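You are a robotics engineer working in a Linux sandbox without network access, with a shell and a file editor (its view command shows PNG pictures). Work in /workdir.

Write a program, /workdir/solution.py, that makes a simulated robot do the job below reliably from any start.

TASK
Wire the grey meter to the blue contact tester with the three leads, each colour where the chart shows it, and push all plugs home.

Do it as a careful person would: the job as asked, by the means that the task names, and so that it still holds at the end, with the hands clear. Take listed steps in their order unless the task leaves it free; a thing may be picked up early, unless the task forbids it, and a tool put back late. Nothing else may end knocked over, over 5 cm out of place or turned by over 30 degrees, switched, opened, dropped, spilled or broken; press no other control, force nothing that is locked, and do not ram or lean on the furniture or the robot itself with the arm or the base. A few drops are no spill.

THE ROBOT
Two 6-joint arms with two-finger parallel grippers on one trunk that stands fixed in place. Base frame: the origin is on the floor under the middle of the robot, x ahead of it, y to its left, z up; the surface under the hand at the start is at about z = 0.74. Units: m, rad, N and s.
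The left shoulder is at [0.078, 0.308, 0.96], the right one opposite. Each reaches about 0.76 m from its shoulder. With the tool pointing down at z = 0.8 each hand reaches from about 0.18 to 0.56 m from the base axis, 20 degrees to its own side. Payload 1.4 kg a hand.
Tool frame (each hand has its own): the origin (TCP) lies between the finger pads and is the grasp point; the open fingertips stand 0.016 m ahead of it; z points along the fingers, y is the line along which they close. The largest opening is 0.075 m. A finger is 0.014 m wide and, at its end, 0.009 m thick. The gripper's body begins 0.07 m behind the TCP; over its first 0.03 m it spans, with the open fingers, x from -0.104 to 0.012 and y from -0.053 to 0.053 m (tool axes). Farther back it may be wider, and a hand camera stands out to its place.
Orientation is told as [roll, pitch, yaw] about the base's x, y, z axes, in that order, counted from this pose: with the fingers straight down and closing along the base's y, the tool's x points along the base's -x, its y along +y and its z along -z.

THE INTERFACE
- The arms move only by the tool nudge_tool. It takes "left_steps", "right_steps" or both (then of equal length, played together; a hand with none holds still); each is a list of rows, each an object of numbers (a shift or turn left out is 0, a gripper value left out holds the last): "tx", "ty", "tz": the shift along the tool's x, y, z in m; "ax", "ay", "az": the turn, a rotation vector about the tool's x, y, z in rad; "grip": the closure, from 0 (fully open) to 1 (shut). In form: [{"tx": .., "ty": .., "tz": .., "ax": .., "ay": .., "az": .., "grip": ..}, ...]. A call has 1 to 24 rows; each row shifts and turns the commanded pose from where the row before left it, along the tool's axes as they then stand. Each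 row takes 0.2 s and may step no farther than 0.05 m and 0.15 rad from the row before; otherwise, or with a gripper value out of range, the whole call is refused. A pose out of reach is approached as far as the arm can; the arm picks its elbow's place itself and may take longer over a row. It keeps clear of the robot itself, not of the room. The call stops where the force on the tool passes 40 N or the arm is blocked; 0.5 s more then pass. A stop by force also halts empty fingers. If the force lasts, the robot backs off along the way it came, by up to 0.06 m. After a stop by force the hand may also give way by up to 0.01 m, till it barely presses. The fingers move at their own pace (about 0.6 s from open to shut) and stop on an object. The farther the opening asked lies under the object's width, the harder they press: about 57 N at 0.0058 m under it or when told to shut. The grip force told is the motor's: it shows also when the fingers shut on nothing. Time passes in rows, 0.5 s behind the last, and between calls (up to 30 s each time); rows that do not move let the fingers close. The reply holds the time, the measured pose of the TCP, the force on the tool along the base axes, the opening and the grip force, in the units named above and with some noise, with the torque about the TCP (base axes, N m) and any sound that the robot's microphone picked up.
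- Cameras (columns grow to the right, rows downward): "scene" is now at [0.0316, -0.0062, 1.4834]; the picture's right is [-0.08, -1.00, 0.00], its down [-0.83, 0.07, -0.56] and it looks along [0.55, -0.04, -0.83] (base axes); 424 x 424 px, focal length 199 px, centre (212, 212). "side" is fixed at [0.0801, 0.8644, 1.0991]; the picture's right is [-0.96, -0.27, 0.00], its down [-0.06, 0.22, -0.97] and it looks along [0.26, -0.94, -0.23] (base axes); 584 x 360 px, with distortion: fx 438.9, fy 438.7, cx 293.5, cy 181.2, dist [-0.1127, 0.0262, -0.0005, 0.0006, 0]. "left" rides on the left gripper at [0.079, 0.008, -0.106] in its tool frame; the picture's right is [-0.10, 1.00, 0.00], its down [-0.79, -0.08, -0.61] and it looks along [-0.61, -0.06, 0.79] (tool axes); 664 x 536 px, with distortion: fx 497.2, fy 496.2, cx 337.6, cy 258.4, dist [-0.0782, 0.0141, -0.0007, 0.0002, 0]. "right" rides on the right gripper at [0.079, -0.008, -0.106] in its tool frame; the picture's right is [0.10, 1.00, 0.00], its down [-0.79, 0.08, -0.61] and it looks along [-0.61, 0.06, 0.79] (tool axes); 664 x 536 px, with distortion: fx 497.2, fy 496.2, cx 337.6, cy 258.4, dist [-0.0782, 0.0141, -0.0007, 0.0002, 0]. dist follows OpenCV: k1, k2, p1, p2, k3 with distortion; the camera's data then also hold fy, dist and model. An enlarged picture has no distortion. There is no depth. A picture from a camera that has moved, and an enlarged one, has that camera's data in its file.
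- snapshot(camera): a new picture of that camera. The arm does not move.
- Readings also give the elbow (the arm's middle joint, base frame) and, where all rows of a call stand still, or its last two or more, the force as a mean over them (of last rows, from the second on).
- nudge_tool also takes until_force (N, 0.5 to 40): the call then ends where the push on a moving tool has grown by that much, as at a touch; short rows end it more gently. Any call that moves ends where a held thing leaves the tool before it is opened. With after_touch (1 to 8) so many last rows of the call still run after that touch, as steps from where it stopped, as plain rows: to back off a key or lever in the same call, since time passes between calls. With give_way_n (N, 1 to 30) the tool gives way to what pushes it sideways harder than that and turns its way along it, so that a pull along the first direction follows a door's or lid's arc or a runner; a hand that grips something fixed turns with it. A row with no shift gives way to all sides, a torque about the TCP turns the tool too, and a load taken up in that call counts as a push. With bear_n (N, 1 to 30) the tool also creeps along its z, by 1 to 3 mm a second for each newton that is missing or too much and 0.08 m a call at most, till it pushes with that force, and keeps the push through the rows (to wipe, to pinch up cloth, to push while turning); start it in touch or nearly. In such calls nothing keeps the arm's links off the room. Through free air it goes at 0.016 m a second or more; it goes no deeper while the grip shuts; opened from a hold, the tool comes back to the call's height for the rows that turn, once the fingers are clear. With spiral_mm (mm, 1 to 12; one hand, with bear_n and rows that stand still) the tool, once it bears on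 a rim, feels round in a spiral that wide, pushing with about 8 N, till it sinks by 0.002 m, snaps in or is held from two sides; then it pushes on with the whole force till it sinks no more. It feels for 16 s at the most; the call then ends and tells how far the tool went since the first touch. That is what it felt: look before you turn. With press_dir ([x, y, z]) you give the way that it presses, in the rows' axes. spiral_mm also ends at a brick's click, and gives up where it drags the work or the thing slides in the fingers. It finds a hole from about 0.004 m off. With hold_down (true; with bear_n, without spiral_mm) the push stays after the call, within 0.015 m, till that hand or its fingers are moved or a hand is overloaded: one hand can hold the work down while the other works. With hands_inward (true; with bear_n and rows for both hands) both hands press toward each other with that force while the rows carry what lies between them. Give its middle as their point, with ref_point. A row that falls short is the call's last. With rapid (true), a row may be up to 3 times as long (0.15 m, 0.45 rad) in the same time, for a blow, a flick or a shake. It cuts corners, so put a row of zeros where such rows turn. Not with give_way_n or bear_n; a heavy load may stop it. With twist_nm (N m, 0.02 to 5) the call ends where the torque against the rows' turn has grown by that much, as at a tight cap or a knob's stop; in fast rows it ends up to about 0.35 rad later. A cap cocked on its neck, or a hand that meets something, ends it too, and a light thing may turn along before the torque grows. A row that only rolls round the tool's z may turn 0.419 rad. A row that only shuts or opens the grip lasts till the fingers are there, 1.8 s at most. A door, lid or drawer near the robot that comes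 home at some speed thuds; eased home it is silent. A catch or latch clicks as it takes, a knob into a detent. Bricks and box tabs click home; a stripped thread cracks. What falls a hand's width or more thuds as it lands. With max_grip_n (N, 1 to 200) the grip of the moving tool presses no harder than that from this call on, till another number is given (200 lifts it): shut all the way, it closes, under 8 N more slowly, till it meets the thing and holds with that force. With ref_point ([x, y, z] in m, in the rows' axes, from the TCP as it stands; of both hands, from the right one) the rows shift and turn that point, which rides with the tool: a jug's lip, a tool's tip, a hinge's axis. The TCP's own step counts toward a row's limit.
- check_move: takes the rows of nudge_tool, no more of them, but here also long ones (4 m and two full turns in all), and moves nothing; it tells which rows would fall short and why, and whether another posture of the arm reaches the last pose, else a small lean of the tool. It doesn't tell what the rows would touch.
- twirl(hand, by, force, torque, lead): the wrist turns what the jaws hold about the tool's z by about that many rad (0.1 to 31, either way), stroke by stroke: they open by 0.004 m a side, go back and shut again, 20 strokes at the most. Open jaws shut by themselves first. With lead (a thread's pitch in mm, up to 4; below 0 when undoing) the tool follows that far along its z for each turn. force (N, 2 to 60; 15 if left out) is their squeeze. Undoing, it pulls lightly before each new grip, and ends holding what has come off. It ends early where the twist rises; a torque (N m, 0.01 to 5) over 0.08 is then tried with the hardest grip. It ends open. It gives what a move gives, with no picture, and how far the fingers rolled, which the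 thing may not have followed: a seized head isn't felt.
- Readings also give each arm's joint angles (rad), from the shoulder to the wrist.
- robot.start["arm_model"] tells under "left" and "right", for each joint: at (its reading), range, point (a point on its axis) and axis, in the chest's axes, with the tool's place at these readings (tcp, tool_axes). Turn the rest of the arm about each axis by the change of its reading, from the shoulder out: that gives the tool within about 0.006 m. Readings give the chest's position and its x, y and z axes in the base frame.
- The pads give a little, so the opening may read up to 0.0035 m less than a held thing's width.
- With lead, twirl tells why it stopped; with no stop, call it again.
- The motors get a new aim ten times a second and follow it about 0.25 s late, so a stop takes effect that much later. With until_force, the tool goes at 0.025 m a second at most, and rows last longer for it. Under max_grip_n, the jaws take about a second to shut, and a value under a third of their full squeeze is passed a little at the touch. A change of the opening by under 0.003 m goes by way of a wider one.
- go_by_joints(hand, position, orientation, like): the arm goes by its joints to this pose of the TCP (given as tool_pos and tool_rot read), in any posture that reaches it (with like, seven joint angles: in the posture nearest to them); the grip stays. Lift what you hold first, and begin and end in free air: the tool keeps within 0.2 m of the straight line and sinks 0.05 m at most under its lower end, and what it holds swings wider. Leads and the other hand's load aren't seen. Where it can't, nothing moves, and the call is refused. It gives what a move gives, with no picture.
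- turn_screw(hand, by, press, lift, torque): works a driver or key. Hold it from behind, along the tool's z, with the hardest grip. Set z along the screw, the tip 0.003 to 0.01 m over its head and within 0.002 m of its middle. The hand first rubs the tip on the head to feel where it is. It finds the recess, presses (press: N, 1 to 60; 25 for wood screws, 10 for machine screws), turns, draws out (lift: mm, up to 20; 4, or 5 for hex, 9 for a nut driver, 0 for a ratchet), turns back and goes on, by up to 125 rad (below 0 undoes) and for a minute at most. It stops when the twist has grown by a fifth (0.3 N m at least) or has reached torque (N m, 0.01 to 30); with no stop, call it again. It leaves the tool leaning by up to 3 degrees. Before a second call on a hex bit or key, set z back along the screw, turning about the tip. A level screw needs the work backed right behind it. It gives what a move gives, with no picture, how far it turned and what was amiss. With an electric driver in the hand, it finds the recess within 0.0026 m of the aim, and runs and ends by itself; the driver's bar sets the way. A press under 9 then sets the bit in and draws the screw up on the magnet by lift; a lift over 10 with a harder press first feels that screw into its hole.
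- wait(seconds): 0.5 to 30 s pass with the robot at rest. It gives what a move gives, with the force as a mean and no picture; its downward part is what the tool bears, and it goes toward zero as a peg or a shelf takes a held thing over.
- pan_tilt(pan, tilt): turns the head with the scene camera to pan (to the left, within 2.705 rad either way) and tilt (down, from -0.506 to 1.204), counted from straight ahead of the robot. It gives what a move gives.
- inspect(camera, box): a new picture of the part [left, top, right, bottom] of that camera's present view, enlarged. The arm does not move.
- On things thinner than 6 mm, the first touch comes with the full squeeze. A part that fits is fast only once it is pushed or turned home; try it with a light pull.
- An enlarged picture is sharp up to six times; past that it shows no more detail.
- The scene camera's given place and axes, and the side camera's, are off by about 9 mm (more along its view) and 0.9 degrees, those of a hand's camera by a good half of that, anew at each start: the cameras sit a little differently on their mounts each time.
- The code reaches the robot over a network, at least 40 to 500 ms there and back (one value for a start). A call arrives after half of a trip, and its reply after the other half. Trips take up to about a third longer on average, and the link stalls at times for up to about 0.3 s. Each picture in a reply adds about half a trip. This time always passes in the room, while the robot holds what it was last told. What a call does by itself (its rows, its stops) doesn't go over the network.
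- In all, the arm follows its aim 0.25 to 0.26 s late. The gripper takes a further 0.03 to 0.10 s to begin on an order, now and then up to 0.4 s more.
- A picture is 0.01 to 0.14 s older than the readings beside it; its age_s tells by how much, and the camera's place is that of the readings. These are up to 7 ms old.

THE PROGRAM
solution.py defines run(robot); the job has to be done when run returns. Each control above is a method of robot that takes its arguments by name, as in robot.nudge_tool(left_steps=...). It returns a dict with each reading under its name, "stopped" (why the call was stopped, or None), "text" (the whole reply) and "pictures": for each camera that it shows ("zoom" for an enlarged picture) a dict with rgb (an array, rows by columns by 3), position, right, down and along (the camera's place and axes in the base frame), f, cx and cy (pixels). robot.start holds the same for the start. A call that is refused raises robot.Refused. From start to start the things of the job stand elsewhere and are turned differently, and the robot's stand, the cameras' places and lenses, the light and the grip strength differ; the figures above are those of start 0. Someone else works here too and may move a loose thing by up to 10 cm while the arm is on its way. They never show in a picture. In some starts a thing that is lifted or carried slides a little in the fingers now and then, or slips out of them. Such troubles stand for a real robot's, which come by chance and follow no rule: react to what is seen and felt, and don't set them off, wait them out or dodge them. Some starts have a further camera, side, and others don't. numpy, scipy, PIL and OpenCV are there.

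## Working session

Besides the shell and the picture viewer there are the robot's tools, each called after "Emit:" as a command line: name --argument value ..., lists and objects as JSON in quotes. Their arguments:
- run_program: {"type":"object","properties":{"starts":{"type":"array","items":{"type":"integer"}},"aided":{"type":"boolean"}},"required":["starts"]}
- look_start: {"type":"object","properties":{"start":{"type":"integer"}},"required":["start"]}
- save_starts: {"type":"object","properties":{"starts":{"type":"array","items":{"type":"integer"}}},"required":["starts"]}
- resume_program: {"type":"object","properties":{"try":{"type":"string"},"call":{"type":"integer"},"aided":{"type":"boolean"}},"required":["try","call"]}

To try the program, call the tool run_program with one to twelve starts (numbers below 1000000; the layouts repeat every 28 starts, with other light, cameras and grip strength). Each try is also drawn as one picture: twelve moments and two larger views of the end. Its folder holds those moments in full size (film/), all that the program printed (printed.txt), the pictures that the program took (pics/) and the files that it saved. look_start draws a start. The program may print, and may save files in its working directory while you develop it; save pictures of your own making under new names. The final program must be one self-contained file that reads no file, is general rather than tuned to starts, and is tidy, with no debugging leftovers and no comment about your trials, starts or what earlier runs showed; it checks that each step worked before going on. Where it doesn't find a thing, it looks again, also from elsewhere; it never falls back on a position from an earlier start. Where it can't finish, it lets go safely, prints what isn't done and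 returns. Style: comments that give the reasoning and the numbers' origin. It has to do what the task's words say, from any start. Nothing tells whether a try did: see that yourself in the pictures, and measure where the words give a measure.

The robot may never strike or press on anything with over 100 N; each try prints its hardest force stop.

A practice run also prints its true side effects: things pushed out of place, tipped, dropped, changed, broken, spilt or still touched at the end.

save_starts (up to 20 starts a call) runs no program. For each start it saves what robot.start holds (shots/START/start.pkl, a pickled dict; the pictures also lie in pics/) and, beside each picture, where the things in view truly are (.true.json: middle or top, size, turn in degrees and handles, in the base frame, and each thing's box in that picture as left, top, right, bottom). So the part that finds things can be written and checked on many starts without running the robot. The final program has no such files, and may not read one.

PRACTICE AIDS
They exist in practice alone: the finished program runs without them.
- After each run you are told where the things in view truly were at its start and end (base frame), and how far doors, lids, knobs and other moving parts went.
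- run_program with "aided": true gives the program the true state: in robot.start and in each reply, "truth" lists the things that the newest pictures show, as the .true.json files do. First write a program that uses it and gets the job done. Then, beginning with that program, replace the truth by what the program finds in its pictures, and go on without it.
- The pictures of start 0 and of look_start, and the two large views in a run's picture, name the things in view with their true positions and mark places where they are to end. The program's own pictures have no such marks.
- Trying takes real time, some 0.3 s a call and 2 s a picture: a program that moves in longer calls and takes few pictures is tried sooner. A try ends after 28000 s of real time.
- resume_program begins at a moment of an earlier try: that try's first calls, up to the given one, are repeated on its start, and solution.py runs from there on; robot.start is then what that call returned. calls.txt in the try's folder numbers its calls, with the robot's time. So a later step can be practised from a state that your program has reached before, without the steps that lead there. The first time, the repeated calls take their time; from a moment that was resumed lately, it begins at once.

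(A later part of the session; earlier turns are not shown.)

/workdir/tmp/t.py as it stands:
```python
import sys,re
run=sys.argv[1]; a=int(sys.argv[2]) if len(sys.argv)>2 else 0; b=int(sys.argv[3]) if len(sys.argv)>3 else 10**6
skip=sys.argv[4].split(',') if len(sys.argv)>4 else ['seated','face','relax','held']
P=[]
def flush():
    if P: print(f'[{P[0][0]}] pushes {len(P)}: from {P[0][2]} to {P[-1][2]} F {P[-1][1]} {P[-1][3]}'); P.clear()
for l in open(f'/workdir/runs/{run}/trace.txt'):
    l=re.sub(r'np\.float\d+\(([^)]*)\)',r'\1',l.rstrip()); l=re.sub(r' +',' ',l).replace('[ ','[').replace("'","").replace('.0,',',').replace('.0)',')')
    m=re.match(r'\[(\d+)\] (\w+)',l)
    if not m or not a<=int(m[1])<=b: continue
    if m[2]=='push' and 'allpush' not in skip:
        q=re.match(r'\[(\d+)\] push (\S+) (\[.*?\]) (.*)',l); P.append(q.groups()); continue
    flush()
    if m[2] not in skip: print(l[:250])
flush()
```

Emit:
run_program --starts '[207,209,213,214,217,218,219,204,197,212,220,328]'

```text
start 207: the program ran to its end; ended at 664 s after 337 calls; force stops 0; side effects: none; picture: runs/028_start207/film.png
truly, at the start (base frame, m): black test lead middle [0.377, -0.023, 0.743]; black plug middle [0.464, 0.177, 0.747], turned -94.0 degrees; black plug middle [0.438, -0.232, 0.747], turned -94.0 degrees; yellow test lead middle [0.311, -0.064, 0.744]; yellow plug middle [0.371, 0.192, 0.747], turned -79.0 degrees; yellow plug middle [0.459, -0.3, 0.747], turned -84.0 degrees; red test lead middle [0.319, -0.046, 0.742]; red plug middle [0.445, 0.253, 0.747], turned -89.0 degrees; red plug middle [0.459, -0.337, 0.747], turned -89.0 degrees; blue contact tester middle [0.582, -0.164, 0.789], turned -88.0 degrees; grey meter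 middle [0.603, 0.071, 0.798], turned -84.0 degrees
truly, at the end (base frame, m): black test lead middle [0.384, -0.017, 0.762]; black plug middle [0.531, -0.003, 0.787], turned -84.0 degrees; black plug middle [0.5, -0.101, 0.787], turned -88.0 degrees; yellow test lead middle [0.356, -0.065, 0.757]; yellow plug middle [0.522, 0.085, 0.787], turned -84.0 degrees; yellow plug middle [0.505, -0.233, 0.787], turned -88.0 degrees; red test lead middle [0.351, -0.033, 0.754]; red plug middle [0.516, 0.128, 0.787], turned -84.0 degrees; red plug middle [0.502, -0.145, 0.787], turned -88.0 degrees
seated 6 cpu 252

start 209: the program ran to its end; ended at 913 s after 423 calls; force stops 0; side effects: none; picture: runs/028_start209/film.png
truly, at the start (base frame, m): black test lead middle [0.293, -0.041, 0.745]; black plug middle [0.334, 0.165, 0.747], turned -86.0 degrees; black plug middle [0.379, -0.243, 0.747], turned -88.0 degrees; yellow test lead middle [0.306, 0.064, 0.743]; yellow plug middle [0.45, 0.293, 0.747], turned -100.0 degrees; yellow plug middle [0.365, -0.198, 0.747], turned -102.0 degrees; red test lead middle [0.346, -0.073, 0.746]; red plug middle [0.437, 0.234, 0.747], turned -79.0 degrees; red plug middle [0.55, -0.345, 0.747], turned -79.0 degrees; blue contact tester middle [0.551, -0.155, 0.789], turned -82.0 degrees; grey meter middle [0.557, 0.08, 0.798], turned -83.0 degrees
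truly, at the end (base frame, m): black test lead middle [0.361, -0.113, 0.763]; black plug middle [0.486, 0.005, 0.787], turned -84.0 degrees; black plug middle [0.464, -0.101, 0.787], turned -82.0 degrees; yellow test lead middle [0.331, -0.051, 0.757]; yellow plug middle [0.476, 0.092, 0.787], turned -84.0 degrees; yellow plug middle [0.482, -0.231, 0.787], turned -83.0 degrees; red test lead middle [0.281, -0.051, 0.751]; red plug middle [0.471, 0.136, 0.787], turned -83.0 degrees; red plug middle [0.469, -0.144, 0.787], turned -82.0 degrees
seated 6 cpu 311

start 213: the program ran to its end; ended at 696 s after 372 calls; force stops 0; side effects: none; picture: runs/028_start213/film.png
truly, at the start (base frame, m): black test lead middle [0.4, -0.169, 0.743]; black plug middle [0.446, 0.044, 0.747], turned -82.0 degrees; black plug middle [0.5, -0.362, 0.747], turned -82.0 degrees; yellow test lead middle [0.316, -0.096, 0.742]; yellow plug middle [0.441, 0.144, 0.747], turned -95.0 degrees; yellow plug middle [0.397, -0.354, 0.747], turned -95.0 degrees; red test lead middle [0.302, -0.101, 0.742]; red plug middle [0.458, 0.182, 0.747], turned -95.0 degrees; red plug middle [0.407, -0.406, 0.747], turned -95.0 degrees; blue contact tester middle [0.546, -0.215, 0.789], turned -95.0 degrees; grey meter middle [0.565, 0.031, 0.798], turned -85.0 degrees
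truly, at the end (base frame, m): black test lead middle [0.407, -0.176, 0.767]; black plug middle [0.492, -0.042, 0.787], turned -85.0 degrees; black plug middle [0.472, -0.142, 0.787], turned -95.0 degrees; yellow test lead middle [0.322, -0.12, 0.754]; yellow plug middle [0.484, 0.046, 0.787], turned -86.0 degrees; yellow plug middle [0.461, -0.274, 0.787], turned -95.0 degrees; red test lead middle [0.278, -0.079, 0.75]; red plug middle [0.481, 0.09, 0.787], turned -85.0 degrees; red plug middle [0.468, -0.186, 0.787], turned -95.0 degrees
seated 6 cpu 274

start 214: the program ran to its end; ended at 896 s after 434 calls; force stops 0; side effects: none; picture: runs/028_start214/film.png
truly, at the start (base frame, m): black test lead middle [0.385, -0.058, 0.743]; black plug middle [0.52, 0.114, 0.747], turned -107.0 degrees; black plug middle [0.391, -0.272, 0.747], turned -106.0 degrees; yellow test lead middle [0.392, -0.169, 0.743]; yellow plug middle [0.543, 0.052, 0.747], turned -103.0 degrees; yellow plug middle [0.432, -0.435, 0.747], turned -106.0 degrees; red test lead middle [0.374, -0.256, 0.743]; red plug middle [0.45, 0.05, 0.747], turned -81.0 degrees; red plug middle [0.55, -0.532, 0.747], turned -82.0 degrees; blue contact tester middle [0.562, -0.312, 0.789], turned -85.0 degrees; grey meter middle [0.542, -0.082, 0.798], turned -91.0 degrees
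truly, at the end (base frame, m): black test lead middle [0.34, -0.164, 0.764]; black plug middle [0.461, -0.146, 0.787], turned -92.0 degrees; black plug middle [0.477, -0.254, 0.787], turned -85.0 degrees; yellow test lead middle [0.355, -0.178, 0.756]; yellow plug middle [0.463, -0.058, 0.787], turned -91.0 degrees; yellow plug middle [0.488, -0.385, 0.787], turned -85.0 degrees; red test lead middle [0.327, -0.194, 0.756]; red plug middle [0.464, -0.014, 0.787], turned -91.0 degrees; red plug middle [0.481, -0.298, 0.787], turned -84.0 degrees
seated 6 cpu 405

start 217: the program ran to its end; ended at 736 s after 382 calls; force stops 0; side effects: none; picture: runs/028_start217/film.png
truly, at the start (base frame, m): black test lead middle [0.306, -0.03, 0.743]; black plug middle [0.389, 0.172, 0.747], turned -93.0 degrees; black plug middle [0.37, -0.238, 0.747], turned -93.0 degrees; yellow test lead middle [0.284, -0.042, 0.742]; yellow plug middle [0.397, 0.204, 0.747], turned -92.0 degrees; yellow plug middle [0.376, -0.296, 0.747], turned -92.0 degrees; red test lead middle [0.268, -0.028, 0.742]; red plug middle [0.425, 0.255, 0.747], turned -95.0 degrees; red plug middle [0.373, -0.333, 0.747], turned -95.0 degrees; blue contact tester middle [0.536, -0.152, 0.789], turned -92.0 degrees; grey meter middle [0.532, 0.091, 0.798], turned -83.0 degrees
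truly, at the end (base frame, m): black test lead middle [0.422, -0.078, 0.758]; black plug middle [0.461, 0.016, 0.787], turned -83.0 degrees; black plug middle [0.46, -0.083, 0.787], turned -92.0 degrees; yellow test lead middle [0.305, -0.083, 0.755]; yellow plug middle [0.45, 0.103, 0.787], turned -84.0 degrees; yellow plug middle [0.455, -0.215, 0.787], turned -92.0 degrees; red test lead middle [0.254, -0.024, 0.746]; red plug middle [0.445, 0.147, 0.787], turned -83.0 degrees; red plug middle [0.458, -0.127, 0.787], turned -93.0 degrees
seated 6 cpu 255

start 218: the program ran to its end; ended at 697 s after 369 calls; force stops 0; side effects: none; picture: runs/028_start218/film.png
truly, at the start (base frame, m): black test lead middle [0.291, -0.099, 0.743]; black plug middle [0.353, 0.112, 0.747], turned -85.0 degrees; black plug middle [0.376, -0.3, 0.747], turned -87.0 degrees; yellow test lead middle [0.268, -0.087, 0.742]; yellow plug middle [0.391, 0.158, 0.747], turned -89.0 degrees; yellow plug middle [0.369, -0.342, 0.747], turned -93.0 degrees; red test lead middle [0.401, -0.09, 0.742]; red plug middle [0.534, 0.209, 0.747], turned -90.0 degrees; red plug middle [0.529, -0.381, 0.747], turned -90.0 degrees; blue contact tester middle [0.545, -0.221, 0.789], turned -101.0 degrees; grey meter middle [0.539, 0.029, 0.798], turned -83.0 degrees
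truly, at the end (base frame, m): black test lead middle [0.339, -0.069, 0.761]; black plug middle [0.467, -0.046, 0.787], turned -84.0 degrees; black plug middle [0.479, -0.141, 0.787], turned -100.0 degrees; yellow test lead middle [0.293, -0.113, 0.756]; yellow plug middle [0.457, 0.041, 0.787], turned -84.0 degrees; yellow plug middle [0.455, -0.271, 0.787], turned -101.0 degrees; red test lead middle [0.326, -0.068, 0.756]; red plug middle [0.452, 0.085, 0.787], turned -84.0 degrees; red plug middle [0.472, -0.185, 0.787], turned -100.0 degrees
seated 6 cpu 251

start 219: the program ran to its end; ended at 644 s after 329 calls; force stops 0; side effects: none; picture: runs/028_start219/film.png
truly, at the start (base frame, m): black test lead middle [0.349, -0.037, 0.743]; black plug middle [0.447, 0.149, 0.747], turned -103.0 degrees; black plug middle [0.389, -0.255, 0.747], turned -103.0 degrees; yellow test lead middle [0.31, 0.06, 0.743]; yellow plug middle [0.397, 0.319, 0.747], turned -85.0 degrees; yellow plug middle [0.439, -0.176, 0.747], turned -85.0 degrees; red test lead middle [0.285, -0.039, 0.739]; red plug middle [0.346, 0.275, 0.747], turned -77.0 degrees; red plug middle [0.477, -0.299, 0.747], turned -78.0 degrees; blue contact tester middle [0.572, -0.153, 0.789], turned -91.0 degrees; grey meter middle [0.618, 0.067, 0.798], turned -90.0 degrees
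truly, at the end (base frame, m): black test lead middle [0.383, -0.068, 0.761]; black plug middle [0.54, 0.001, 0.787], turned -90.0 degrees; black plug middle [0.494, -0.086, 0.787], turned -91.0 degrees; yellow test lead middle [0.367, -0.025, 0.758]; yellow plug middle [0.538, 0.089, 0.787], turned -90.0 degrees; yellow plug middle [0.491, -0.218, 0.787], turned -91.0 degrees; red test lead middle [0.311, 0.008, 0.746]; red plug middle [0.538, 0.133, 0.787], turned -89.0 degrees; red plug middle [0.492, -0.129, 0.787], turned -91.0 degrees
seated 6 cpu 253

start 204: the program ran to its end; ended at 868 s after 507 calls; force stops 0; side effects: none; picture: runs/028_start204/film.png
truly, at the start (base frame, m): black test lead middle [0.461, 0.191, 0.745]; black plug middle [0.326, 0.369, 0.747], turned -31.0 degrees; black plug middle [0.679, 0.16, 0.747], turned -31.0 degrees; yellow test lead middle [0.438, 0.178, 0.742]; yellow plug middle [0.301, 0.411, 0.747], turned -37.0 degrees; yellow plug middle [0.699, 0.109, 0.747], turned -37.0 degrees; red test lead middle [0.317, 0.234, 0.743]; red plug middle [0.21, 0.538, 0.747], turned -47.0 degrees; red plug middle [0.615, 0.109, 0.747], turned -46.0 degrees; grey meter middle [0.426, 0.465, 0.798], turned -37.0 degrees; blue contact tester middle [0.594, 0.298, 0.789], turned -47.0 degrees
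truly, at the end (base frame, m): black test lead middle [0.366, 0.223, 0.765]; black plug middle [0.431, 0.361, 0.787], turned -37.0 degrees; black plug middle [0.491, 0.293, 0.787], turned -47.0 degrees; yellow test lead middle [0.402, 0.188, 0.756]; yellow plug middle [0.361, 0.415, 0.787], turned -37.0 degrees; yellow plug middle [0.581, 0.196, 0.787], turned -47.0 degrees; red test lead middle [0.305, 0.25, 0.753]; red plug middle [0.325, 0.441, 0.787], turned -37.0 degrees; red plug middle [0.521, 0.261, 0.787], turned -47.0 degrees
Trying again: something holds the left hand.
seated 6 cpu 327

start 197: the program ran to its end; ended at 905 s after 454 calls; force stops 0; side effects: none; picture: runs/028_start197/film.png
truly, at the start (base frame, m): black test lead middle [0.319, -0.335, 0.743]; black plug middle [0.508, -0.228, 0.747], turned -130.0 degrees; black plug middle [0.239, -0.536, 0.747], turned -131.0 degrees; yellow test lead middle [0.422, -0.248, 0.743]; yellow plug middle [0.684, -0.173, 0.747], turned -141.0 degrees; yellow plug middle [0.286, -0.477, 0.747], turned -140.0 degrees; red test lead middle [0.311, -0.309, 0.742]; red plug middle [0.59, -0.144, 0.747], turned -122.0 degrees; red plug middle [0.258, -0.631, 0.747], turned -125.0 degrees; blue contact tester middle [0.413, -0.547, 0.789], turned -139.0 degrees; grey meter middle [0.574, -0.38, 0.798], turned -131.0 degrees
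truly, at the end (base frame, m): black test lead middle [0.323, -0.373, 0.762]; black plug middle [0.471, -0.378, 0.787], turned -131.0 degrees; black plug middle [0.41, -0.444, 0.787], turned -138.0 degrees; yellow test lead middle [0.362, -0.29, 0.758]; yellow plug middle [0.529, -0.312, 0.787], turned -131.0 degrees; yellow plug middle [0.311, -0.53, 0.787], turned -140.0 degrees; red test lead middle [0.329, -0.255, 0.746]; red plug middle [0.558, -0.279, 0.787], turned -131.0 degrees; red plug middle [0.377, -0.472, 0.787], turned -139.0 degrees
seated 6 cpu 330

start 212: the program ran to its end; ended at 987 s after 491 calls; force stops 0; side effects: none; picture: runs/028_start212/film.png
truly, at the start (base frame, m): black test lead middle [0.426, -0.291, 0.743]; black plug middle [0.64, -0.251, 0.747], turned -150.0 degrees; black plug middle [0.287, -0.459, 0.747], turned -150.0 degrees; yellow test lead middle [0.31, -0.278, 0.743]; yellow plug middle [0.559, -0.183, 0.747], turned -139.0 degrees; yellow plug middle [0.191, -0.523, 0.747], turned -139.0 degrees; red test lead middle [0.319, -0.274, 0.743]; red plug middle [0.634, -0.186, 0.747], turned -139.0 degrees; red plug middle [0.169, -0.549, 0.747], turned -142.0 degrees; blue contact tester middle [0.398, -0.53, 0.789], turned -135.0 degrees
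truly, at the end (base frame, m): black test lead middle [0.412, -0.28, 0.769]; black plug middle [0.437, -0.357, 0.787], turned -128.0 degrees; black plug middle [0.389, -0.427, 0.787], turned -135.0 degrees; yellow test lead middle [0.282, -0.288, 0.758]; yellow plug middle [0.491, -0.288, 0.787], turned -128.0 degrees; yellow plug middle [0.296, -0.521, 0.787], turned -135.0 degrees; red test lead middle [0.317, -0.257, 0.752]; red plug middle [0.518, -0.253, 0.787], turned -128.0 degrees; red plug middle [0.358, -0.459, 0.787], turned -135.0 degrees
seated 6 cpu 351

start 220: the program ran to its end; ended at 803 s after 377 calls; force stops 0; side effects: none; picture: runs/028_start220/film.png
truly, at the start (base frame, m): black test lead middle [0.403, -0.282, 0.743]; black plug middle [0.616, -0.233, 0.747], turned -147.0 degrees; black plug middle [0.271, -0.455, 0.747], turned -147.0 degrees; yellow test lead middle [0.264, -0.266, 0.743]; yellow plug middle [0.504, -0.14, 0.747], turned -130.0 degrees; yellow plug middle [0.179, -0.523, 0.747], turned -132.0 degrees; red test lead middle [0.284, -0.311, 0.742]; red plug middle [0.566, -0.153, 0.747], turned -127.0 degrees; red plug middle [0.213, -0.625, 0.747], turned -127.0 degrees; blue contact tester middle [0.381, -0.531, 0.789], turned -136.0 degrees
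truly, at the end (base frame, m): black test lead middle [0.394, -0.275, 0.768]; black plug middle [0.423, -0.357, 0.787], turned -130.0 degrees; black plug middle [0.374, -0.428, 0.787], turned -136.0 degrees; yellow test lead middle [0.25, -0.305, 0.757]; yellow plug middle [0.479, -0.289, 0.787], turned -130.0 degrees; yellow plug middle [0.278, -0.519, 0.787], turned -136.0 degrees; red test lead middle [0.279, -0.307, 0.751]; red plug middle [0.507, -0.255, 0.787], turned -130.0 degrees; red plug middle [0.342, -0.458, 0.787], turned -136.0 degrees
seated 6 cpu 308

start 328: the program ran to its end; ended at 995 s after 499 calls; force stops 0; side effects: none; picture: runs/028_start328/film.png
truly, at the start (base frame, m): black test lead middle [0.278, -0.267, 0.743]; black plug middle [0.474, -0.175, 0.747], turned -135.0 degrees; black plug middle [0.184, -0.464, 0.747], turned -135.0 degrees; yellow test lead middle [0.305, -0.194, 0.742]; yellow plug middle [0.549, -0.048, 0.747], turned -118.0 degrees; yellow plug middle [0.252, -0.444, 0.747], turned -121.0 degrees; red test lead middle [0.384, -0.313, 0.744]; red plug middle [0.722, -0.23, 0.747], turned -142.0 degrees; blue contact tester middle [0.368, -0.521, 0.789], turned -139.0 degrees; grey meter middle [0.569, -0.381, 0.798], turned -127.0 degrees
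truly, at the end (base frame, m): black test lead middle [0.32, -0.408, 0.77]; black plug middle [0.366, -0.417, 0.787], turned -140.0 degrees; black plug middle [0.466, -0.386, 0.787], turned -127.0 degrees; yellow test lead middle [0.288, -0.29, 0.756]; yellow plug middle [0.519, -0.316, 0.787], turned -127.0 degrees; yellow plug middle [0.266, -0.505, 0.787], turned -138.0 degrees; red test lead middle [0.321, -0.356, 0.754]; red plug middle [0.544, -0.28, 0.787], turned -127.0 degrees; red plug middle [0.333, -0.446, 0.787], turned -139.0 degrees
Trying again: there is no room to draw the red lead.
seated 6 cpu 401
```

```bash
cd /workdir; ls runs/028_start204; cp -r src tmp/src_028; for r in 204 328; do echo == $r; python3 tmp/t.py 028_start$r 0 900 seated,face,relax,held,see,line,seek,anchor,mount,stays,regrip,EXC,loose,grip | grep -v -E "pushes|is home" | cut -c1-150; done; grep -h -E "regrip|OFF|STOP|MOVED|covered" runs/028*/trace.txt | cut -c1-110
```

```text
calls.txt
film
film.png
log00.part
log01.part
pics
printed.txt
room.pkl
solution.py
trace.txt
== 204
[6] wall 0.21298823 -0.38
[21] JOB (black, meter, 3) left [330.4 371.9 746.7 0. 0. 60. ] plug 0.89
[26] plan plug 0.89 0.00 [-34.2 0. 9.6 180. 45. 180. ] slide 0.00 0.00 0.00
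[71] JOB (yellow, meter, 1) left [308.4 412.5 746.7 0. 0. 50. ] plug 2.63
[77] plan plug 2.31 10.00 [-34.2 0. 9.6 180. 45. 180. ] slide 0.00 0.00 0.00
[128] JOB (red, tester, 1) left [626.4 122.5 746.7 0. 0. 50. ] plug 2.07
[134] plan plug 1.75 0.00 [-33. 0. 9.6 180. 45. 180. ] slide 28.00 0.00 6.84
[152] STOP stopped in row 2 (left hand): the force on the tool changed by as much as was asked; the commanded pose now lies on the rows line, as far a
[192] JOB (black, tester, 0) left [655.6 149.6 746.7 0. 0. 80. ] plug 5.35
[198] plan carry 10.51 -50.00 [-24.8 0. 9.6 180. 45. 180. ] slide 0.00 0.00 0.00
[254] JOB (black, tester, 0) left [580.6 165.6 746.7 0. 0. 80. ] plug 3.22
[259] plan plug 3.56 -20.00 [-33. 0. 9.6 180. 45. 180. ] slide 0.00 0.00 0.00
[314] JOB (red, meter, 0) left [216.2 534.7 746.7 0. 0. 40. ] plug 4.05
[320] plan plug 3.34 -20.00 [-34.2 0. 9.6 180. 45. 180. ] slide 0.00 0.00 0.00
[375] STOP stopped in row 2 (left hand): the force on the tool changed by as much as was asked; the commanded pose now lies on the rows line, as far a
[376] STOP stopped in row 2 (left hand): the force on the tool changed by as much as was asked; the commanded pose now lies on the rows line, as far a
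[377] STOP stopped in row 3 (left hand): the force on the tool changed by as much as was asked; the commanded pose now lies on the rows line, as far a
[379] PRINT Trying again: something holds the left hand.
[386] JOB (red, meter, 0) left [330. 444.6 787. 0. 0. 54.5] push 1.10
[411] OFF [-14.1 -2.6 -6.6 0.5 0.7 -1.2] [0.8 -0.7 -1.7]
[416] JOB (yellow, tester, 3) left [710.4 122.5 746.7 0. 0. 50. ] drag 9.35
[423] STOP stopped in row 2 (left hand): the force on the tool changed by as much as was asked; the commanded pose now lies on the rows line, as far a
[428] drag 5.73 3.50 [584.4 47.8 756.1 180. 30. 150. ] [515.1 87.8 766.1 180. 30. 150. ] 0.25
[437] JOB (yellow, tester, 3) left [672.7 110.3 746.7 0. 0. 20. ] plug 1.04
[442] plan plug 1.25 0.00 [-33. 0. 9.6 180. 45. 180. ] slide 0.00 0.00 0.00
== 328
[6] wall 0.3286769 -0.39
[20] search [207.3 -393.4 746.7] [(black, 0.86, 192, -470, -40)]
[20] JOB (black, tester, 0) right [192.4 -469.7 746.7 0. 0. -40. ] carry 10.26
[27] plan carry 10.21 -50.00 [-12.5 0. 14.6 180. -8. 180. ] slide 0.00 0.00 0.00
[61] search [206.4 -280.3 746.7] []
[66] search [207.3 -393.4 746.7] []
[69] search [179.7 -478.5 746.7] [(red, 0.47, 278, -624, -140)]
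[71] search [289.7 -614.5 746.7] [(red, 0.56, 306, -634, -20)]
[73] search [292.7 -629.5 746.7] [(red, 0.61, 307, -638, -20)]
[73] JOB (red, tester, 1) right [307.3 -637.5 746.7 0. 0. -20. ] drag 9.16
[76] PRINT Trying again: there is no room to draw the red lead.
[82] search [66.5 -479.4 746.7] [(black, 0.72, 174, -560, -30)]
[82] JOB (black, tester, 0) right [174.1 -559.7 746.7 0. 0. -30. ] carry 6.28
[86] plan carry 6.22 0.00 [-14.5 0. 13.8 180. 0. 180. ] slide 53.00 0.00 15.78
[121] JOB (black, meter, 3) right [429.1 -264.3 746.7 0. 0. 10. ] plug 0.89
[126] plan plug 0.89 0.00 [-34.2 0. 9.6 180. 45. 180. ] slide 0.00 0.00 0.00
[173] JOB (black, tester, 0) right [437.5 -215.8 746.7 0. 0. -20. ] plug 0.89
[177] plan plug 0.89 0.00 [-34.5 0. 10.1 180. 40. 180. ] slide 0.00 0.00 0.00
[230] JOB (red, tester, 1) right [264.5 -627.8 746.7 0. 0. -20. ] plug 1.41
[235] plan plug 1.41 0.00 [-34.5 0. 10.1 180. 40. 180. ] slide 0.00 0.00 0.00
[283] JOB (yellow, meter, 1) right [559.4 -47.1 746.7 0. 0. -30. ] plug 0.89
[287] plan plug 0.89 0.00 [-34.2 0. 9.6 180. 45. 180. ] slide 0.00 0.00 0.00
[341] JOB (red, meter, 0) right [708.1 -233.3 746.7 0. 0. -10. ] plug 2.28
[346] plan plug 2.48 -10.00 [-34.2 0. 9.6 180. 45. 180. ] slide 0.00 0.00 0.00
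[400] JOB (yellow, tester, 3) right [255.4 -458.1 746.7 0. 0. -30. ] carry 10.17
[406] plan carry 10.28 -40.00 [-10.2 0. 15.1 180. 30. 180. ] slide 50.00 0.00 32.87
[434] JOB (yellow, tester, 3) right [350.1 -301.3 746.7 0. 0. -10. ] plug 2.74
[439] plan plug 3.15 0.00 [-31.7 0. 10.5 180. 16. 180. ] slide 0.00 0.00 0.00
[152] STOP stopped in row 2 (left hand): the force on the tool changed by as much as was asked; the commanded 
[375] STOP stopped in row 2 (left hand): the force on the tool changed by as much as was asked; the commanded 
[376] STOP stopped in row 2 (left hand): the force on the tool changed by as much as was asked; the commanded 
[377] STOP stopped in row 3 (left hand): the force on the tool changed by as much as was asked; the commanded 
[396] regrip 11.80 [-36.5   0.    9.6 180.   45.  180. ] -6.00 1.11
[411] OFF [-14.1  -2.6  -6.6   0.5   0.7  -1.2] [ 0.8 -0.7 -1.7]
[423] STOP stopped in row 2 (left hand): the force on the tool changed by as much as was asked; the commanded 
[80] regrip 11.90 [-36.8   0.   10.1 180.   40.  180. ] -8.00 0.80
[101] STOP None [ 0.6 -0.3  0.5]
[368] STOP stopped in row 1 (right hand): the held thing left the tool; the commanded pose is now the measured
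[482] regrip 11.60 [-40.4   0.   10.6 180.   17.  180. ] -7.30 2.38
```

```bash
cd /workdir && sed -n 60,99p src/10_geometry.py; cat src/20_view.py src/30_boxes.py src/45_survey.py
```

```text
def inverse(frame):
    return pose(frame[:3, :3].T, -frame[:3, :3].T @ frame[:3, 3])


def apply(frame, points):
    return np.asarray(points, float) @ frame[:3, :3].T + frame[:3, 3]


def level(place, heading):
    return pose(turn(UP * heading), place)


def bearing_of(vector):
    return np.arctan2(vector[1], vector[0])


def heading_of(frame):
    return bearing_of(frame[:, 0])


def distance(a, b):
    return np.linalg.norm(a[:3, 3] - b[:3, 3])


def cuboid(*spans):
    """All triples of these values: the corners of a box, if they are its three (low, high) spans."""
    return np.array(list(itertools.product(*spans)), float)


def unit(vectors):
    return vectors / (np.linalg.norm(vectors, axis=-1, keepdims=True) + 1e-12)


def leaning(lean):
    """The tool's axes with the fingers pointing down and, by lean, toward +x."""
    return turn([0, -lean, 0]) @ np.diag([-1.0, 1.0, -1.0])


# ---------------------------------------------------------------- pictures

class View:
    """A picture with its lens and the best known pose of its camera."""

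    def __init__(self, picture, frame=None):
        self.rgb = picture["rgb"].astype(np.float32)
        self.size = np.array(self.rgb.shape[1::-1])
        self.focal = np.array([picture["f"], picture.get("fy", picture["f"])])
        self.centre = np.array([picture["cx"], picture["cy"]]) - 0.5      # pixel middles are whole
        self.dist = np.array(picture.get("dist", np.zeros(5)), float)
        axes = np.array([picture["right"], picture["down"], picture["along"]]).T
        told = pose(Rotation.from_matrix(axes).as_matrix(), picture["position"])
        self.frame = told if frame is None else frame

    def pixels(self, points):
        local = apply(inverse(self.frame), points)
        depth = np.maximum(local[..., 2], 1e-3)
        x, y = local[..., 0] / depth, local[..., 1] / depth
        k1, k2, p1, p2, _ = self.dist
        r2 = np.minimum(x * x + y * y, 2.0)       # the lens model does not hold far outside
        radial = 1 + k1 * r2 + k2 * r2 * r2
        bent = np.stack([x * radial + 2 * p1 * x * y + p2 * (r2 + 2 * x * x),
                         y * radial + 2 * p2 * x * y + p1 * (r2 + 2 * y * y)], -1)
        return bent * self.focal + self.centre

    def rays(self, pixels):
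        """Directions through the pixels, scaled to a depth of 1."""
        flat = (np.asarray(pixels, float) - self.centre) / self.focal
        flat = cv2.undistortPoints(flat.reshape(-1, 1, 2), np.eye(3), self.dist).reshape(flat.shape)
        return np.concatenate([flat, np.ones_like(flat[..., :1])], -1) @ self.frame[:3, :3].T

    def on_plane(self, pixels, point, normal):
        rays, eye = self.rays(pixels), self.frame[:3, 3]
        return eye + rays * ((point - eye) @ normal / (rays @ normal))[..., None]

    def inside(self, pixels, border=0):
        return np.all((pixels >= border) & (pixels <= self.size - 1 - border), -1)

    def flatten(self, points, image=None):
        """The picture resampled on a grid of points, and which of these it shows."""
        pixels = self.pixels(points).astype(np.float32)
        flat = cv2.remap(self.rgb if image is None else image, pixels[..., 0], pixels[..., 1],
                         cv2.INTER_LINEAR, borderMode=cv2.BORDER_REPLICATE)
        return flat, self.inside(pixels)

    def box_round(self, points):
        """The box [left, top, right, bottom] to enlarge so that it shows these points."""
        pixels = self.pixels(points).reshape(-1, 2)
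        share = np.clip((np.ptp(pixels, axis=0) / self.size).max(), 1 / 6, 1)     # sharp up to 6x
        span = self.size * share
        corner = np.clip((pixels.min(0) + pixels.max(0) - span) / 2, 0, self.size - span)
        return [int(round(value)) for value in (*corner, *(corner + span))]


def sample(image, pixels):
    where = [pixels[..., 1], pixels[..., 0]]
    if image.ndim == 2:
        return map_coordinates(image, where, order=1, mode="nearest")
    return np.stack([sample(image[..., i], pixels) for i in range(image.shape[2])], -1)


def grid(frame, axis_a, values_a, axis_b, values_b):
    """Points of a plane of the frame: rows run along axis_a, columns along axis_b."""
    local = np.zeros((len(values_a), len(values_b), 3))
    local[..., axis_a], local[..., axis_b] = np.meshgrid(values_a, values_b, indexing="ij")
    return apply(frame, local)


def mean_under(image, mask):
    return cv2.filter2D(image, -1, (mask / mask.sum()).astype(np.float32),
                        borderType=cv2.BORDER_REPLICATE)


def peaks(score, least, spacing, most):
    """(row, column, value) of the highest points of a score picture, best first."""
    score, found = score.astype(np.float32), []
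    while len(found) < most and score.max() > least:
        row, column = np.unravel_index(score.argmax(), score.shape)
        found.append((row, column, float(score[row, column])))
        cv2.circle(score, (int(column), int(row)), int(spacing), float(least) - 1, -1)
    return found


def summit(profiles):
    """Where each profile (last axis) is highest, to a fraction of a step, and how high."""
    top = np.clip(profiles.argmax(-1), 1, profiles.shape[-1] - 2)[..., None]
    a, b, c = (np.take_along_axis(profiles, top + i, -1)[..., 0] for i in (-1, 0, 1))
    return top[..., 0] + np.clip(0.5 * (a - c) / np.minimum(a - 2 * b + c, -1e-9), -1, 1), b


def disc(width):
    return cv2.getStructuringElement(cv2.MORPH_ELLIPSE, (width, width))


def ramp(value, low, high):
    return np.clip((value - low) / (high - low), 0, 1).astype(np.float32)


def colour_match(rgb, table, colour, faint=False):
    """0 to 1: how much each pixel has a lead's colour. Log ratios to the table in the same picture take out
    light and colour cast. Red and yellow leads reach 1.1 and more, well over brass and the tan wall. Black
    plastic may shine as light as a shadow, but is 0.25 bluer than the tan table; the blue paint is 1 bluer.
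    With faint, a plug's side faces count too, which mirror the table and keep little of their own hue."""
    red, green, blue = np.moveaxis(np.log((rgb + 8) / (table + 8)), -1, 0)
    gain = 1.7 if faint else 1
    if colour == "red":
        return ramp(gain * (red - np.maximum(green, blue)), 0.25, 0.65)
    if colour == "yellow":
        return ramp(gain * (np.minimum(red, green) - blue), 0.35, 0.85)
    bluish = ramp(-blue, 0.15, 0.4) * ramp(blue - red, 0.03, 0.14) * ramp(blue - red, 0.7, 0.5)
    return np.maximum(bluish, faint * ramp(-np.maximum(red, blue), 0.35, 0.7))


# ---------------------------------------------------------------- seeing the boxes

def socket_rows(view, middle, reach):
    """(score, frame) of every row of four dark discs at the sockets' height, best first."""
    span = np.arange(-reach, reach, MM)
    points = grid(shift(middle[0], middle[1], SOCKET_Z), 0, span, 1, span)
    flat, shown = view.flatten(points)
    light = np.log(flat.max(2) + 10)
    # On this level plane an upright disc is drawn out along the line of sight by 1 / slope.
    sight = np.r_[middle[:2], SOCKET_Z] - view.frame[:3, 3]
    slope, along = -sight[2] / np.linalg.norm(sight[:2]), unit(sight[:2])
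    x, y = np.mgrid[-30:31, -30:31]
    a, b = (x * along[0] + y * along[1]) * slope, y * along[0] - x * along[1]
    radius, sector = np.hypot(a, b), np.floor(np.arctan2(a, b) / (np.pi / 3)) % 6
    # A disc (8.4 mm) is darker than the face in every direction, which a letter or a lead is not.
    around = np.min([mean_under(light, (radius > 10.5) & (radius < 13) & (sector == i))
                     for i in range(6)], axis=0)
    within = np.max([mean_under(light, (radius > 3) & (radius < 7) & (sector // 2 == i))
                     for i in range(3)], axis=0)
    found = peaks((around - within) * shown, 0.2, 15, 40)
    spots = np.array([points[row, column] for row, column, _ in found]).reshape(-1, 3)
    rows = []
    for i, j in itertools.combinations(range(len(spots)), 2):
        # A hand camera that is not yet levelled misjudges the pitch by up to a fifth.
        if 0.8 < np.linalg.norm(spots[i] - spots[j]) / (3 * PITCH) < 1.25:
            gaps = np.linalg.norm(np.linspace(spots[i], spots[j], 4)[:, None] - spots, axis=2)
            if gaps.min(1).max() < 4 * MM:
                four = gaps.argmin(1)
                centre, inward = spots[four].mean(0), unit(np.cross(spots[i] - spots[j], UP))
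                if inward @ (centre - view.frame[:3, 3]) < 0:
                    inward, four = -inward, four[::-1]
                frame = level(centre, bearing_of(inward))
                rows.append((min(found[k][2] for k in four), frame, view.pixels(spots[four])))
    return sorted(rows, key=lambda row: -row[0])


def face_name(view, frame):
    """Which box a face belongs to, by the colour between its sockets."""
    between = apply(frame, [[0, y, z] for y in (-PITCH, 0, PITCH) for z in (-8 * MM, 0)])
    red, _, blue = np.median(sample(view.rgb, view.pixels(between)), axis=0)
    return "tester" if blue > 1.8 * red else "meter"      # about 3 for the blue, 1.1 for the grey


def fit_frame(view, frame, model, pixels, scale, slack):
    """The frame that puts the model's points on these pixels. Points off by much more than scale
    count little; slack (rad, m) is how far the given frame is trusted."""
    def misses(six):
        off = (view.pixels(apply(frame @ twist(six), model)) - pixels) / scale
        soft = off / (1 + (off ** 2).sum(1, keepdims=True)) ** 0.4
        return np.r_[soft.ravel(), six / np.repeat(slack, 3)]
    return frame @ twist(least_squares(misses, np.zeros(6), x_scale=np.repeat(slack, 3)).x)


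def fit_rings(view, frame, pixels):
    """A face's full pose from the outlines of its four discs, or None if they do not fit."""
    centres = np.c_[np.zeros(4), SOCKET_Y, np.zeros(4)]
    frame = fit_frame(view, frame, centres, pixels, 3.0, (0.1, 0.05))
    angles = np.linspace(0, 2 * np.pi, 48, endpoint=False)
    spokes = np.c_[0 * angles, np.cos(angles), np.sin(angles)]
    for reach in (2.5 * MM, 1.5 * MM, 1.2 * MM):
        radii = RING + np.linspace(-reach, reach, 41)
        lines = centres[:, None, None] + spokes[None, :, None] * radii[None, None, :, None]
        # Blue is the channel in which both faces are lighter than the discs.
        profiles = sample(view.rgb[..., 2], view.pixels(apply(frame, lines)))
        edge, _ = summit(gaussian_filter1d(profiles, 3, order=1))
        rim = centres[:, None] + spokes * np.interp(edge, np.arange(41), radii)[..., None]
        seen = view.pixels(apply(frame, rim))

        def misses(x):                # blur moves the outline alike all round: x[6] takes that up
            face = frame @ twist(x)
            local = apply(inverse(face), view.on_plane(seen, face[:3, 3], face[:3, 0]))
            return (np.linalg.norm(local - centres[:, None], axis=2) - RING - x[6]).ravel() / (0.1 * MM)
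        fit = least_squares(misses, np.zeros(7), loss="cauchy", x_scale=[0.01] * 3 + [MM] * 4)
        frame = frame @ twist(fit.x)
    return frame if np.abs(fit.fun).reshape(4, -1).mean(1).max() < 2.5 else None


class Face:
    """A box's front as first seen, cut into patches. Once plugs and fingers hide the discs, the
    lettering still tells where the face is."""

    STEP = MM / 3
    HALF = 18                         # a patch is 12 mm wide: about one letter

    def __init__(self, view, frame):
        self.heights = np.arange(32 * MM, -42 * MM, -self.STEP)
        self.widths = np.arange(95 * MM, -95 * MM, -self.STEP)
        flat, shown = view.flatten(grid(frame, 2, self.heights, 1, self.widths))
        self.image = cv2.GaussianBlur(flat.mean(2), (0, 0), 1.0)
        size = 2 * self.HALF + 1
        whole = cv2.erode(shown.astype(np.uint8), np.ones((size, size)), borderValue=0)
        detail = cv2.cornerMinEigenVal(self.image, size - 10) * whole
        self.spots = [spot[:2] for spot in peaks(detail, 0.12 * detail.max(), 16, 90)]

    def matches(self, view, frame, reach):
        """The patches that show again within reach of where the frame puts them."""
        pad, half = int(reach / self.STEP), self.HALF
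        heights = self.heights[0] - self.STEP * np.arange(-pad, len(self.heights) + pad)
        widths = self.widths[0] - self.STEP * np.arange(-pad, len(self.widths) + pad)
        flat, shown = view.flatten(grid(frame, 2, heights, 1, widths))
        image = cv2.GaussianBlur(flat.mean(2), (0, 0), 1.0)
        model, seen = [], []
        for row, column in self.spots:
            patch = self.image[row - half:row + half + 1, column - half:column + half + 1]
            window = image[row - half:row + half + 2 * pad + 1, column - half:column + half + 2 * pad + 1]
            score = cv2.matchTemplate(window, patch, cv2.TM_CCOEFF_NORMED)
            i, j = np.unravel_index(score.argmax(), score.shape)
            whole = shown[row + i - half:row + i + half + 1, column + j - half:column + j + half + 1].all()
            if score[i, j] > 0.8 and whole and 0 < min(i, j) and max(i, j) < 2 * pad:
                model.append([0, self.widths[column], self.heights[row]])
                seen.append([0, self.widths[column] - self.STEP * (summit(score[i])[0] - pad),
                             self.heights[row] - self.STEP * (summit(score[:, j])[0] - pad)])
        return np.reshape(model, (-1, 3)), np.reshape(seen, (-1, 3))

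    def track(self, view, frame, reach):
        """The face's pose, if it lies within reach of this frame; else None."""
        pixel = np.linalg.norm(frame[:3, 3] - view.frame[:3, 3]) / view.focal[0]
        for reach, scale in ((reach, 1.5 * MM), (3 * MM, 0.4 * MM), (1.5 * MM, 0.15 * MM)):
            model, seen = self.matches(view, frame, reach)
            if len(model) < 8:
                return None
            pixels = view.pixels(apply(frame, seen))
            # Discs and letters repeat, so start from the shift that most patches agree on.
            moves = seen - model
            agree = np.linalg.norm(moves[:, None] - moves, axis=2) < 4 * MM
            frame = frame @ shift(*np.median(moves[agree[agree.sum(1).argmax()]], axis=0))
            frame = fit_frame(view, frame, model, pixels, scale / pixel, (3 * DEG, 20 * MM))
        good = np.linalg.norm(view.pixels(apply(frame, model)) - pixels, axis=1) * pixel < 0.35 * MM
        # A pose needs points that are spread both ways over the face.
        if good.sum() < 8 or np.any(np.ptp(model[good, 1:], axis=0) < (40 * MM, 15 * MM)):
            return None
        return frame

    def search(self, view, frame):
        """The face's rough pose after its box was shifted by up to 0.12 m and turned by up to 25 degrees
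        from this frame; None if the picture does not show it."""
        def details(image):           # light and shade over more than a letter's width do not count
            return np.clip(image - cv2.GaussianBlur(image, (0, 0), 4), -25, 25)
        pattern = details(cv2.resize(self.image, None, fx=1 / 6, fy=1 / 6, interpolation=cv2.INTER_AREA))
        heights = self.heights[3] - 2 * MM * np.arange(-25, pattern.shape[0] + 25)
        widths = self.widths[3] - 2 * MM * np.arange(-65, pattern.shape[1] + 65)
        pixels = 2 * MM * view.focal[0] / distance(frame, view.frame)
        grey, best = cv2.GaussianBlur(view.rgb.mean(2), (0, 0), 0.4 * pixels), (0.35, None)
        for depth, heading in itertools.product(np.arange(-120, 121, 20) * MM, np.arange(-24, 25, 6) * DEG):
            plane = frame @ level([depth, 0, 0], heading)
            flat = details(view.flatten(grid(plane, 2, heights, 1, widths), grey)[0])
            _, score, _, (column, row) = cv2.minMaxLoc(cv2.matchTemplate(flat, pattern, cv2.TM_CCOEFF_NORMED))
            if score > best[0]:
                best = score, plane @ shift(0, (65 - column) * 2 * MM, (25 - row) * 2 * MM)
        return best[1]


# ---------------------------------------------------------------- the head's camera

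def box_spans(name, margin=0.0):
    return ((-margin, BOX_DEPTH + margin), (-BOX_HALF_WIDTH - margin, BOX_HALF_WIDTH + margin),
            (TABLE - SOCKET_Z, BOX_TOP[name] + margin))


def box_corners(name, frame, margin=0.0):
    return apply(frame, cuboid(*box_spans(name, margin)))


def enlarged(robot, points):
    """The head's view, with the part that shows these points pieced together from enlarged pictures.
    Tiles of 125 px make a plug ten pixels wide."""
    view = View(robot.snapshot(camera="scene")["pictures"]["scene"])
    pixels = np.clip(view.pixels(points), 0, view.size)
    low, high = pixels.min(0), pixels.max(0)
    counts = np.maximum(np.ceil((high - low) / 125), 1).astype(int)
    size = max(int(((high - low) / counts).max()) + 4, 71)
    corners = [np.clip(np.linspace(a, b - size, n) if n > 1 else [(a + b - size) / 2], 0, limit - size)
               for a, b, n, limit in zip(low, high, counts, view.size)]
    view.rgb = cv2.resize(view.rgb, None, fx=4, fy=4)
    view.size, view.focal, view.centre = view.size * 4, view.focal * 4, view.centre * 4 + 1.5
    for left, top in itertools.product(*corners):
        box = [int(left), int(top), int(left) + size, int(top) + size]
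        tile = View(robot.inspect(camera="scene", box=box)["pictures"]["zoom"])
        scale = view.focal / tile.focal
        cv2.warpAffine(tile.rgb, np.c_[np.diag(scale), view.centre - scale * tile.centre],
                       tuple(map(int, view.size)), view.rgb, borderMode=cv2.BORDER_TRANSPARENT)
    return view


def blue_patches(rgb):
    """(middle, left, top, width, height) of the blue patches in a picture, largest first. The blue
    paint's log ratio of blue to red lies about 1 over that of white and grey things."""
    blueness = np.log((rgb[..., 2] + 8) / (rgb[..., 0] + 8))
    mask = (blueness > np.percentile(blueness, 70) + 0.4).astype(np.uint8)
    _, _, stats, middles = cv2.connectedComponentsWithStats(cv2.morphologyEx(mask, cv2.MORPH_CLOSE, np.ones((3, 3))))
    return [(middles[i], *stats[i, :4]) for i in np.argsort(-stats[1:, 4]) + 1 if stats[i, 4] > 80]


def boxes_in(view, near):
    """The frames of the boxes that stand within 0.4 m of this point, by name."""
    boxes = {}
    for _, frame, _ in socket_rows(view, near, 0.4):
        boxes.setdefault(face_name(view, frame), frame)
    return boxes


def wall_in(view, middle):
    """A frame on the table's right edge, where a wall rises: x along it, y away from it. None if the table's
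    two sides do not show: they are straight steps in colour, TABLE_WIDTH apart to within 30 mm."""
    widths, apart = np.arange(-0.56, 0.56, 0.002), int(TABLE_WIDTH / 0.002)

    def steps(frame):
        flat, _ = view.flatten(grid(frame, 0, np.arange(-0.22, 0.16, 0.01), 1, widths))
        tint = cv2.blur(np.log(flat + 8), (3, 1))
        # Clipped, so that a faint step along the whole line counts more than a plug that lies on it.
        step = np.linalg.norm(np.clip(tint[:, 6:] - tint[:, :-6], -0.25, 0.25).mean(0), axis=1)
        return np.sqrt(step[:-apart] * maximum_filter1d(step, 31)[apart:])
    frames = [middle @ level([0, 0, 0], heading) for heading in np.arange(-25, 25.5, 0.5) * DEG]
    scores = np.array([steps(frame) for frame in frames])
    i, j = np.unravel_index(scores.argmax(), scores.shape)
    trace("wall", scores[i, j], widths[j + 3])
    return frames[i] @ shift(y=widths[j + 3]) if scores[i, j] > 0.1 else None


def front_in(view, middle):
    """Where along the frame's x the table's front edge lies: its side is dark."""
    depths = np.arange(-0.2, -0.36, -0.002)
    flat, _ = view.flatten(grid(middle, 0, depths, 1, np.arange(-0.35, 0.35, 0.005)))
    # The plate may hide half of the edge, and is dark too.
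    light = np.percentile(np.log(flat[..., 0] + 8), 70, axis=1)
    return depths[np.argmax(light < light[0] - 0.3) - 1]


def chart_in(view, frame):
    """{colour: (meter's socket, tester's socket)} as the chart shows it, or None. The chart has a row of
    eight dots, the last four on a blue panel, in the order of the sockets; each wire ends in two of them.
    frame stands on the table under the chart and faces it."""
    flat, _ = view.flatten(grid(frame, 2, np.arange(0.60, 0.15, -MM), 1, np.arange(0.42, -0.42, -MM)))
    panels = blue_patches(flat)
    if not panels:
        return None
    _, left, top, width, height = panels[0]
    # A dot's radius is a twentieth of the panel's width; the row lies in the panel's lowest quarter.
    y, x = np.mgrid[-20:21, -20:21]
    radius = np.hypot(x, y) / (0.052 * width)
    smooth = cv2.GaussianBlur(np.log(flat + 20), (0, 0), 0.8)
    edges = np.minimum(np.hypot(*np.gradient(smooth, axis=(0, 1))).max(2), 0.1)
    sector = np.floor(np.arctan2(y, x) / (np.pi / 2) + 0.5) % 4
    score = np.min([mean_under(edges, (np.abs(radius - 1) < 0.25) & (sector == i)) for i in range(4)], axis=0) \
        - mean_under(edges, radius < 0.4)
    score[:top + int(0.7 * height)], score[top + int(1.02 * height):] = 0, 0
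    score[:, left + width:], score[:, :max(left - int(1.5 * width), 0)] = 0, 0
    dots = np.array(sorted(peaks(score, 0.015, 0.15 * width, 8), key=lambda dot: dot[1])).reshape(-1, 3)
    if len(dots) < 8 or np.sum(dots[:, 1] > left) != 4:
        return None
    steps = np.diff(dots[:, 1].reshape(2, 4))
    if np.any(np.ptp(steps, axis=1) > 0.25 * steps.mean(1)):
        return None
    inks = np.array([flat[int(row) - 2:int(row) + 3, int(column) - 2:int(column) + 3].mean((0, 1))
                     for row, column, _ in dots])
    paper = inks[inks.min(1).argmax()]                        # an unused socket's dot is white
    names = np.select([colour_match(inks, paper, "red") > 0.6, colour_match(inks, paper, "yellow") > 0.6,
                       (inks / paper).max(1) < 0.45], COLOURS, "").reshape(2, 4)
    if any(np.any((names == colour).sum(1) != 1) for colour in COLOURS):
        return None
    return {colour: tuple(map(int, (names == colour).argmax(1))) for colour in COLOURS}
```

```bash
cd /workdir && cat final.sh && ./final.sh && wc -l solution.py && head -80 solution.py
```

```text
#!/bin/sh
cd /workdir; cat src/[0-9]*.py | grep -v -E '^\s*(trace\(|RES\.append)' > solution.py; python3 -m py_compile solution.py
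awk 'length>120{print FILENAME": "FNR": "length}' solution.py; grep -n -E 'trace|RES|eul\(' solution.py
```

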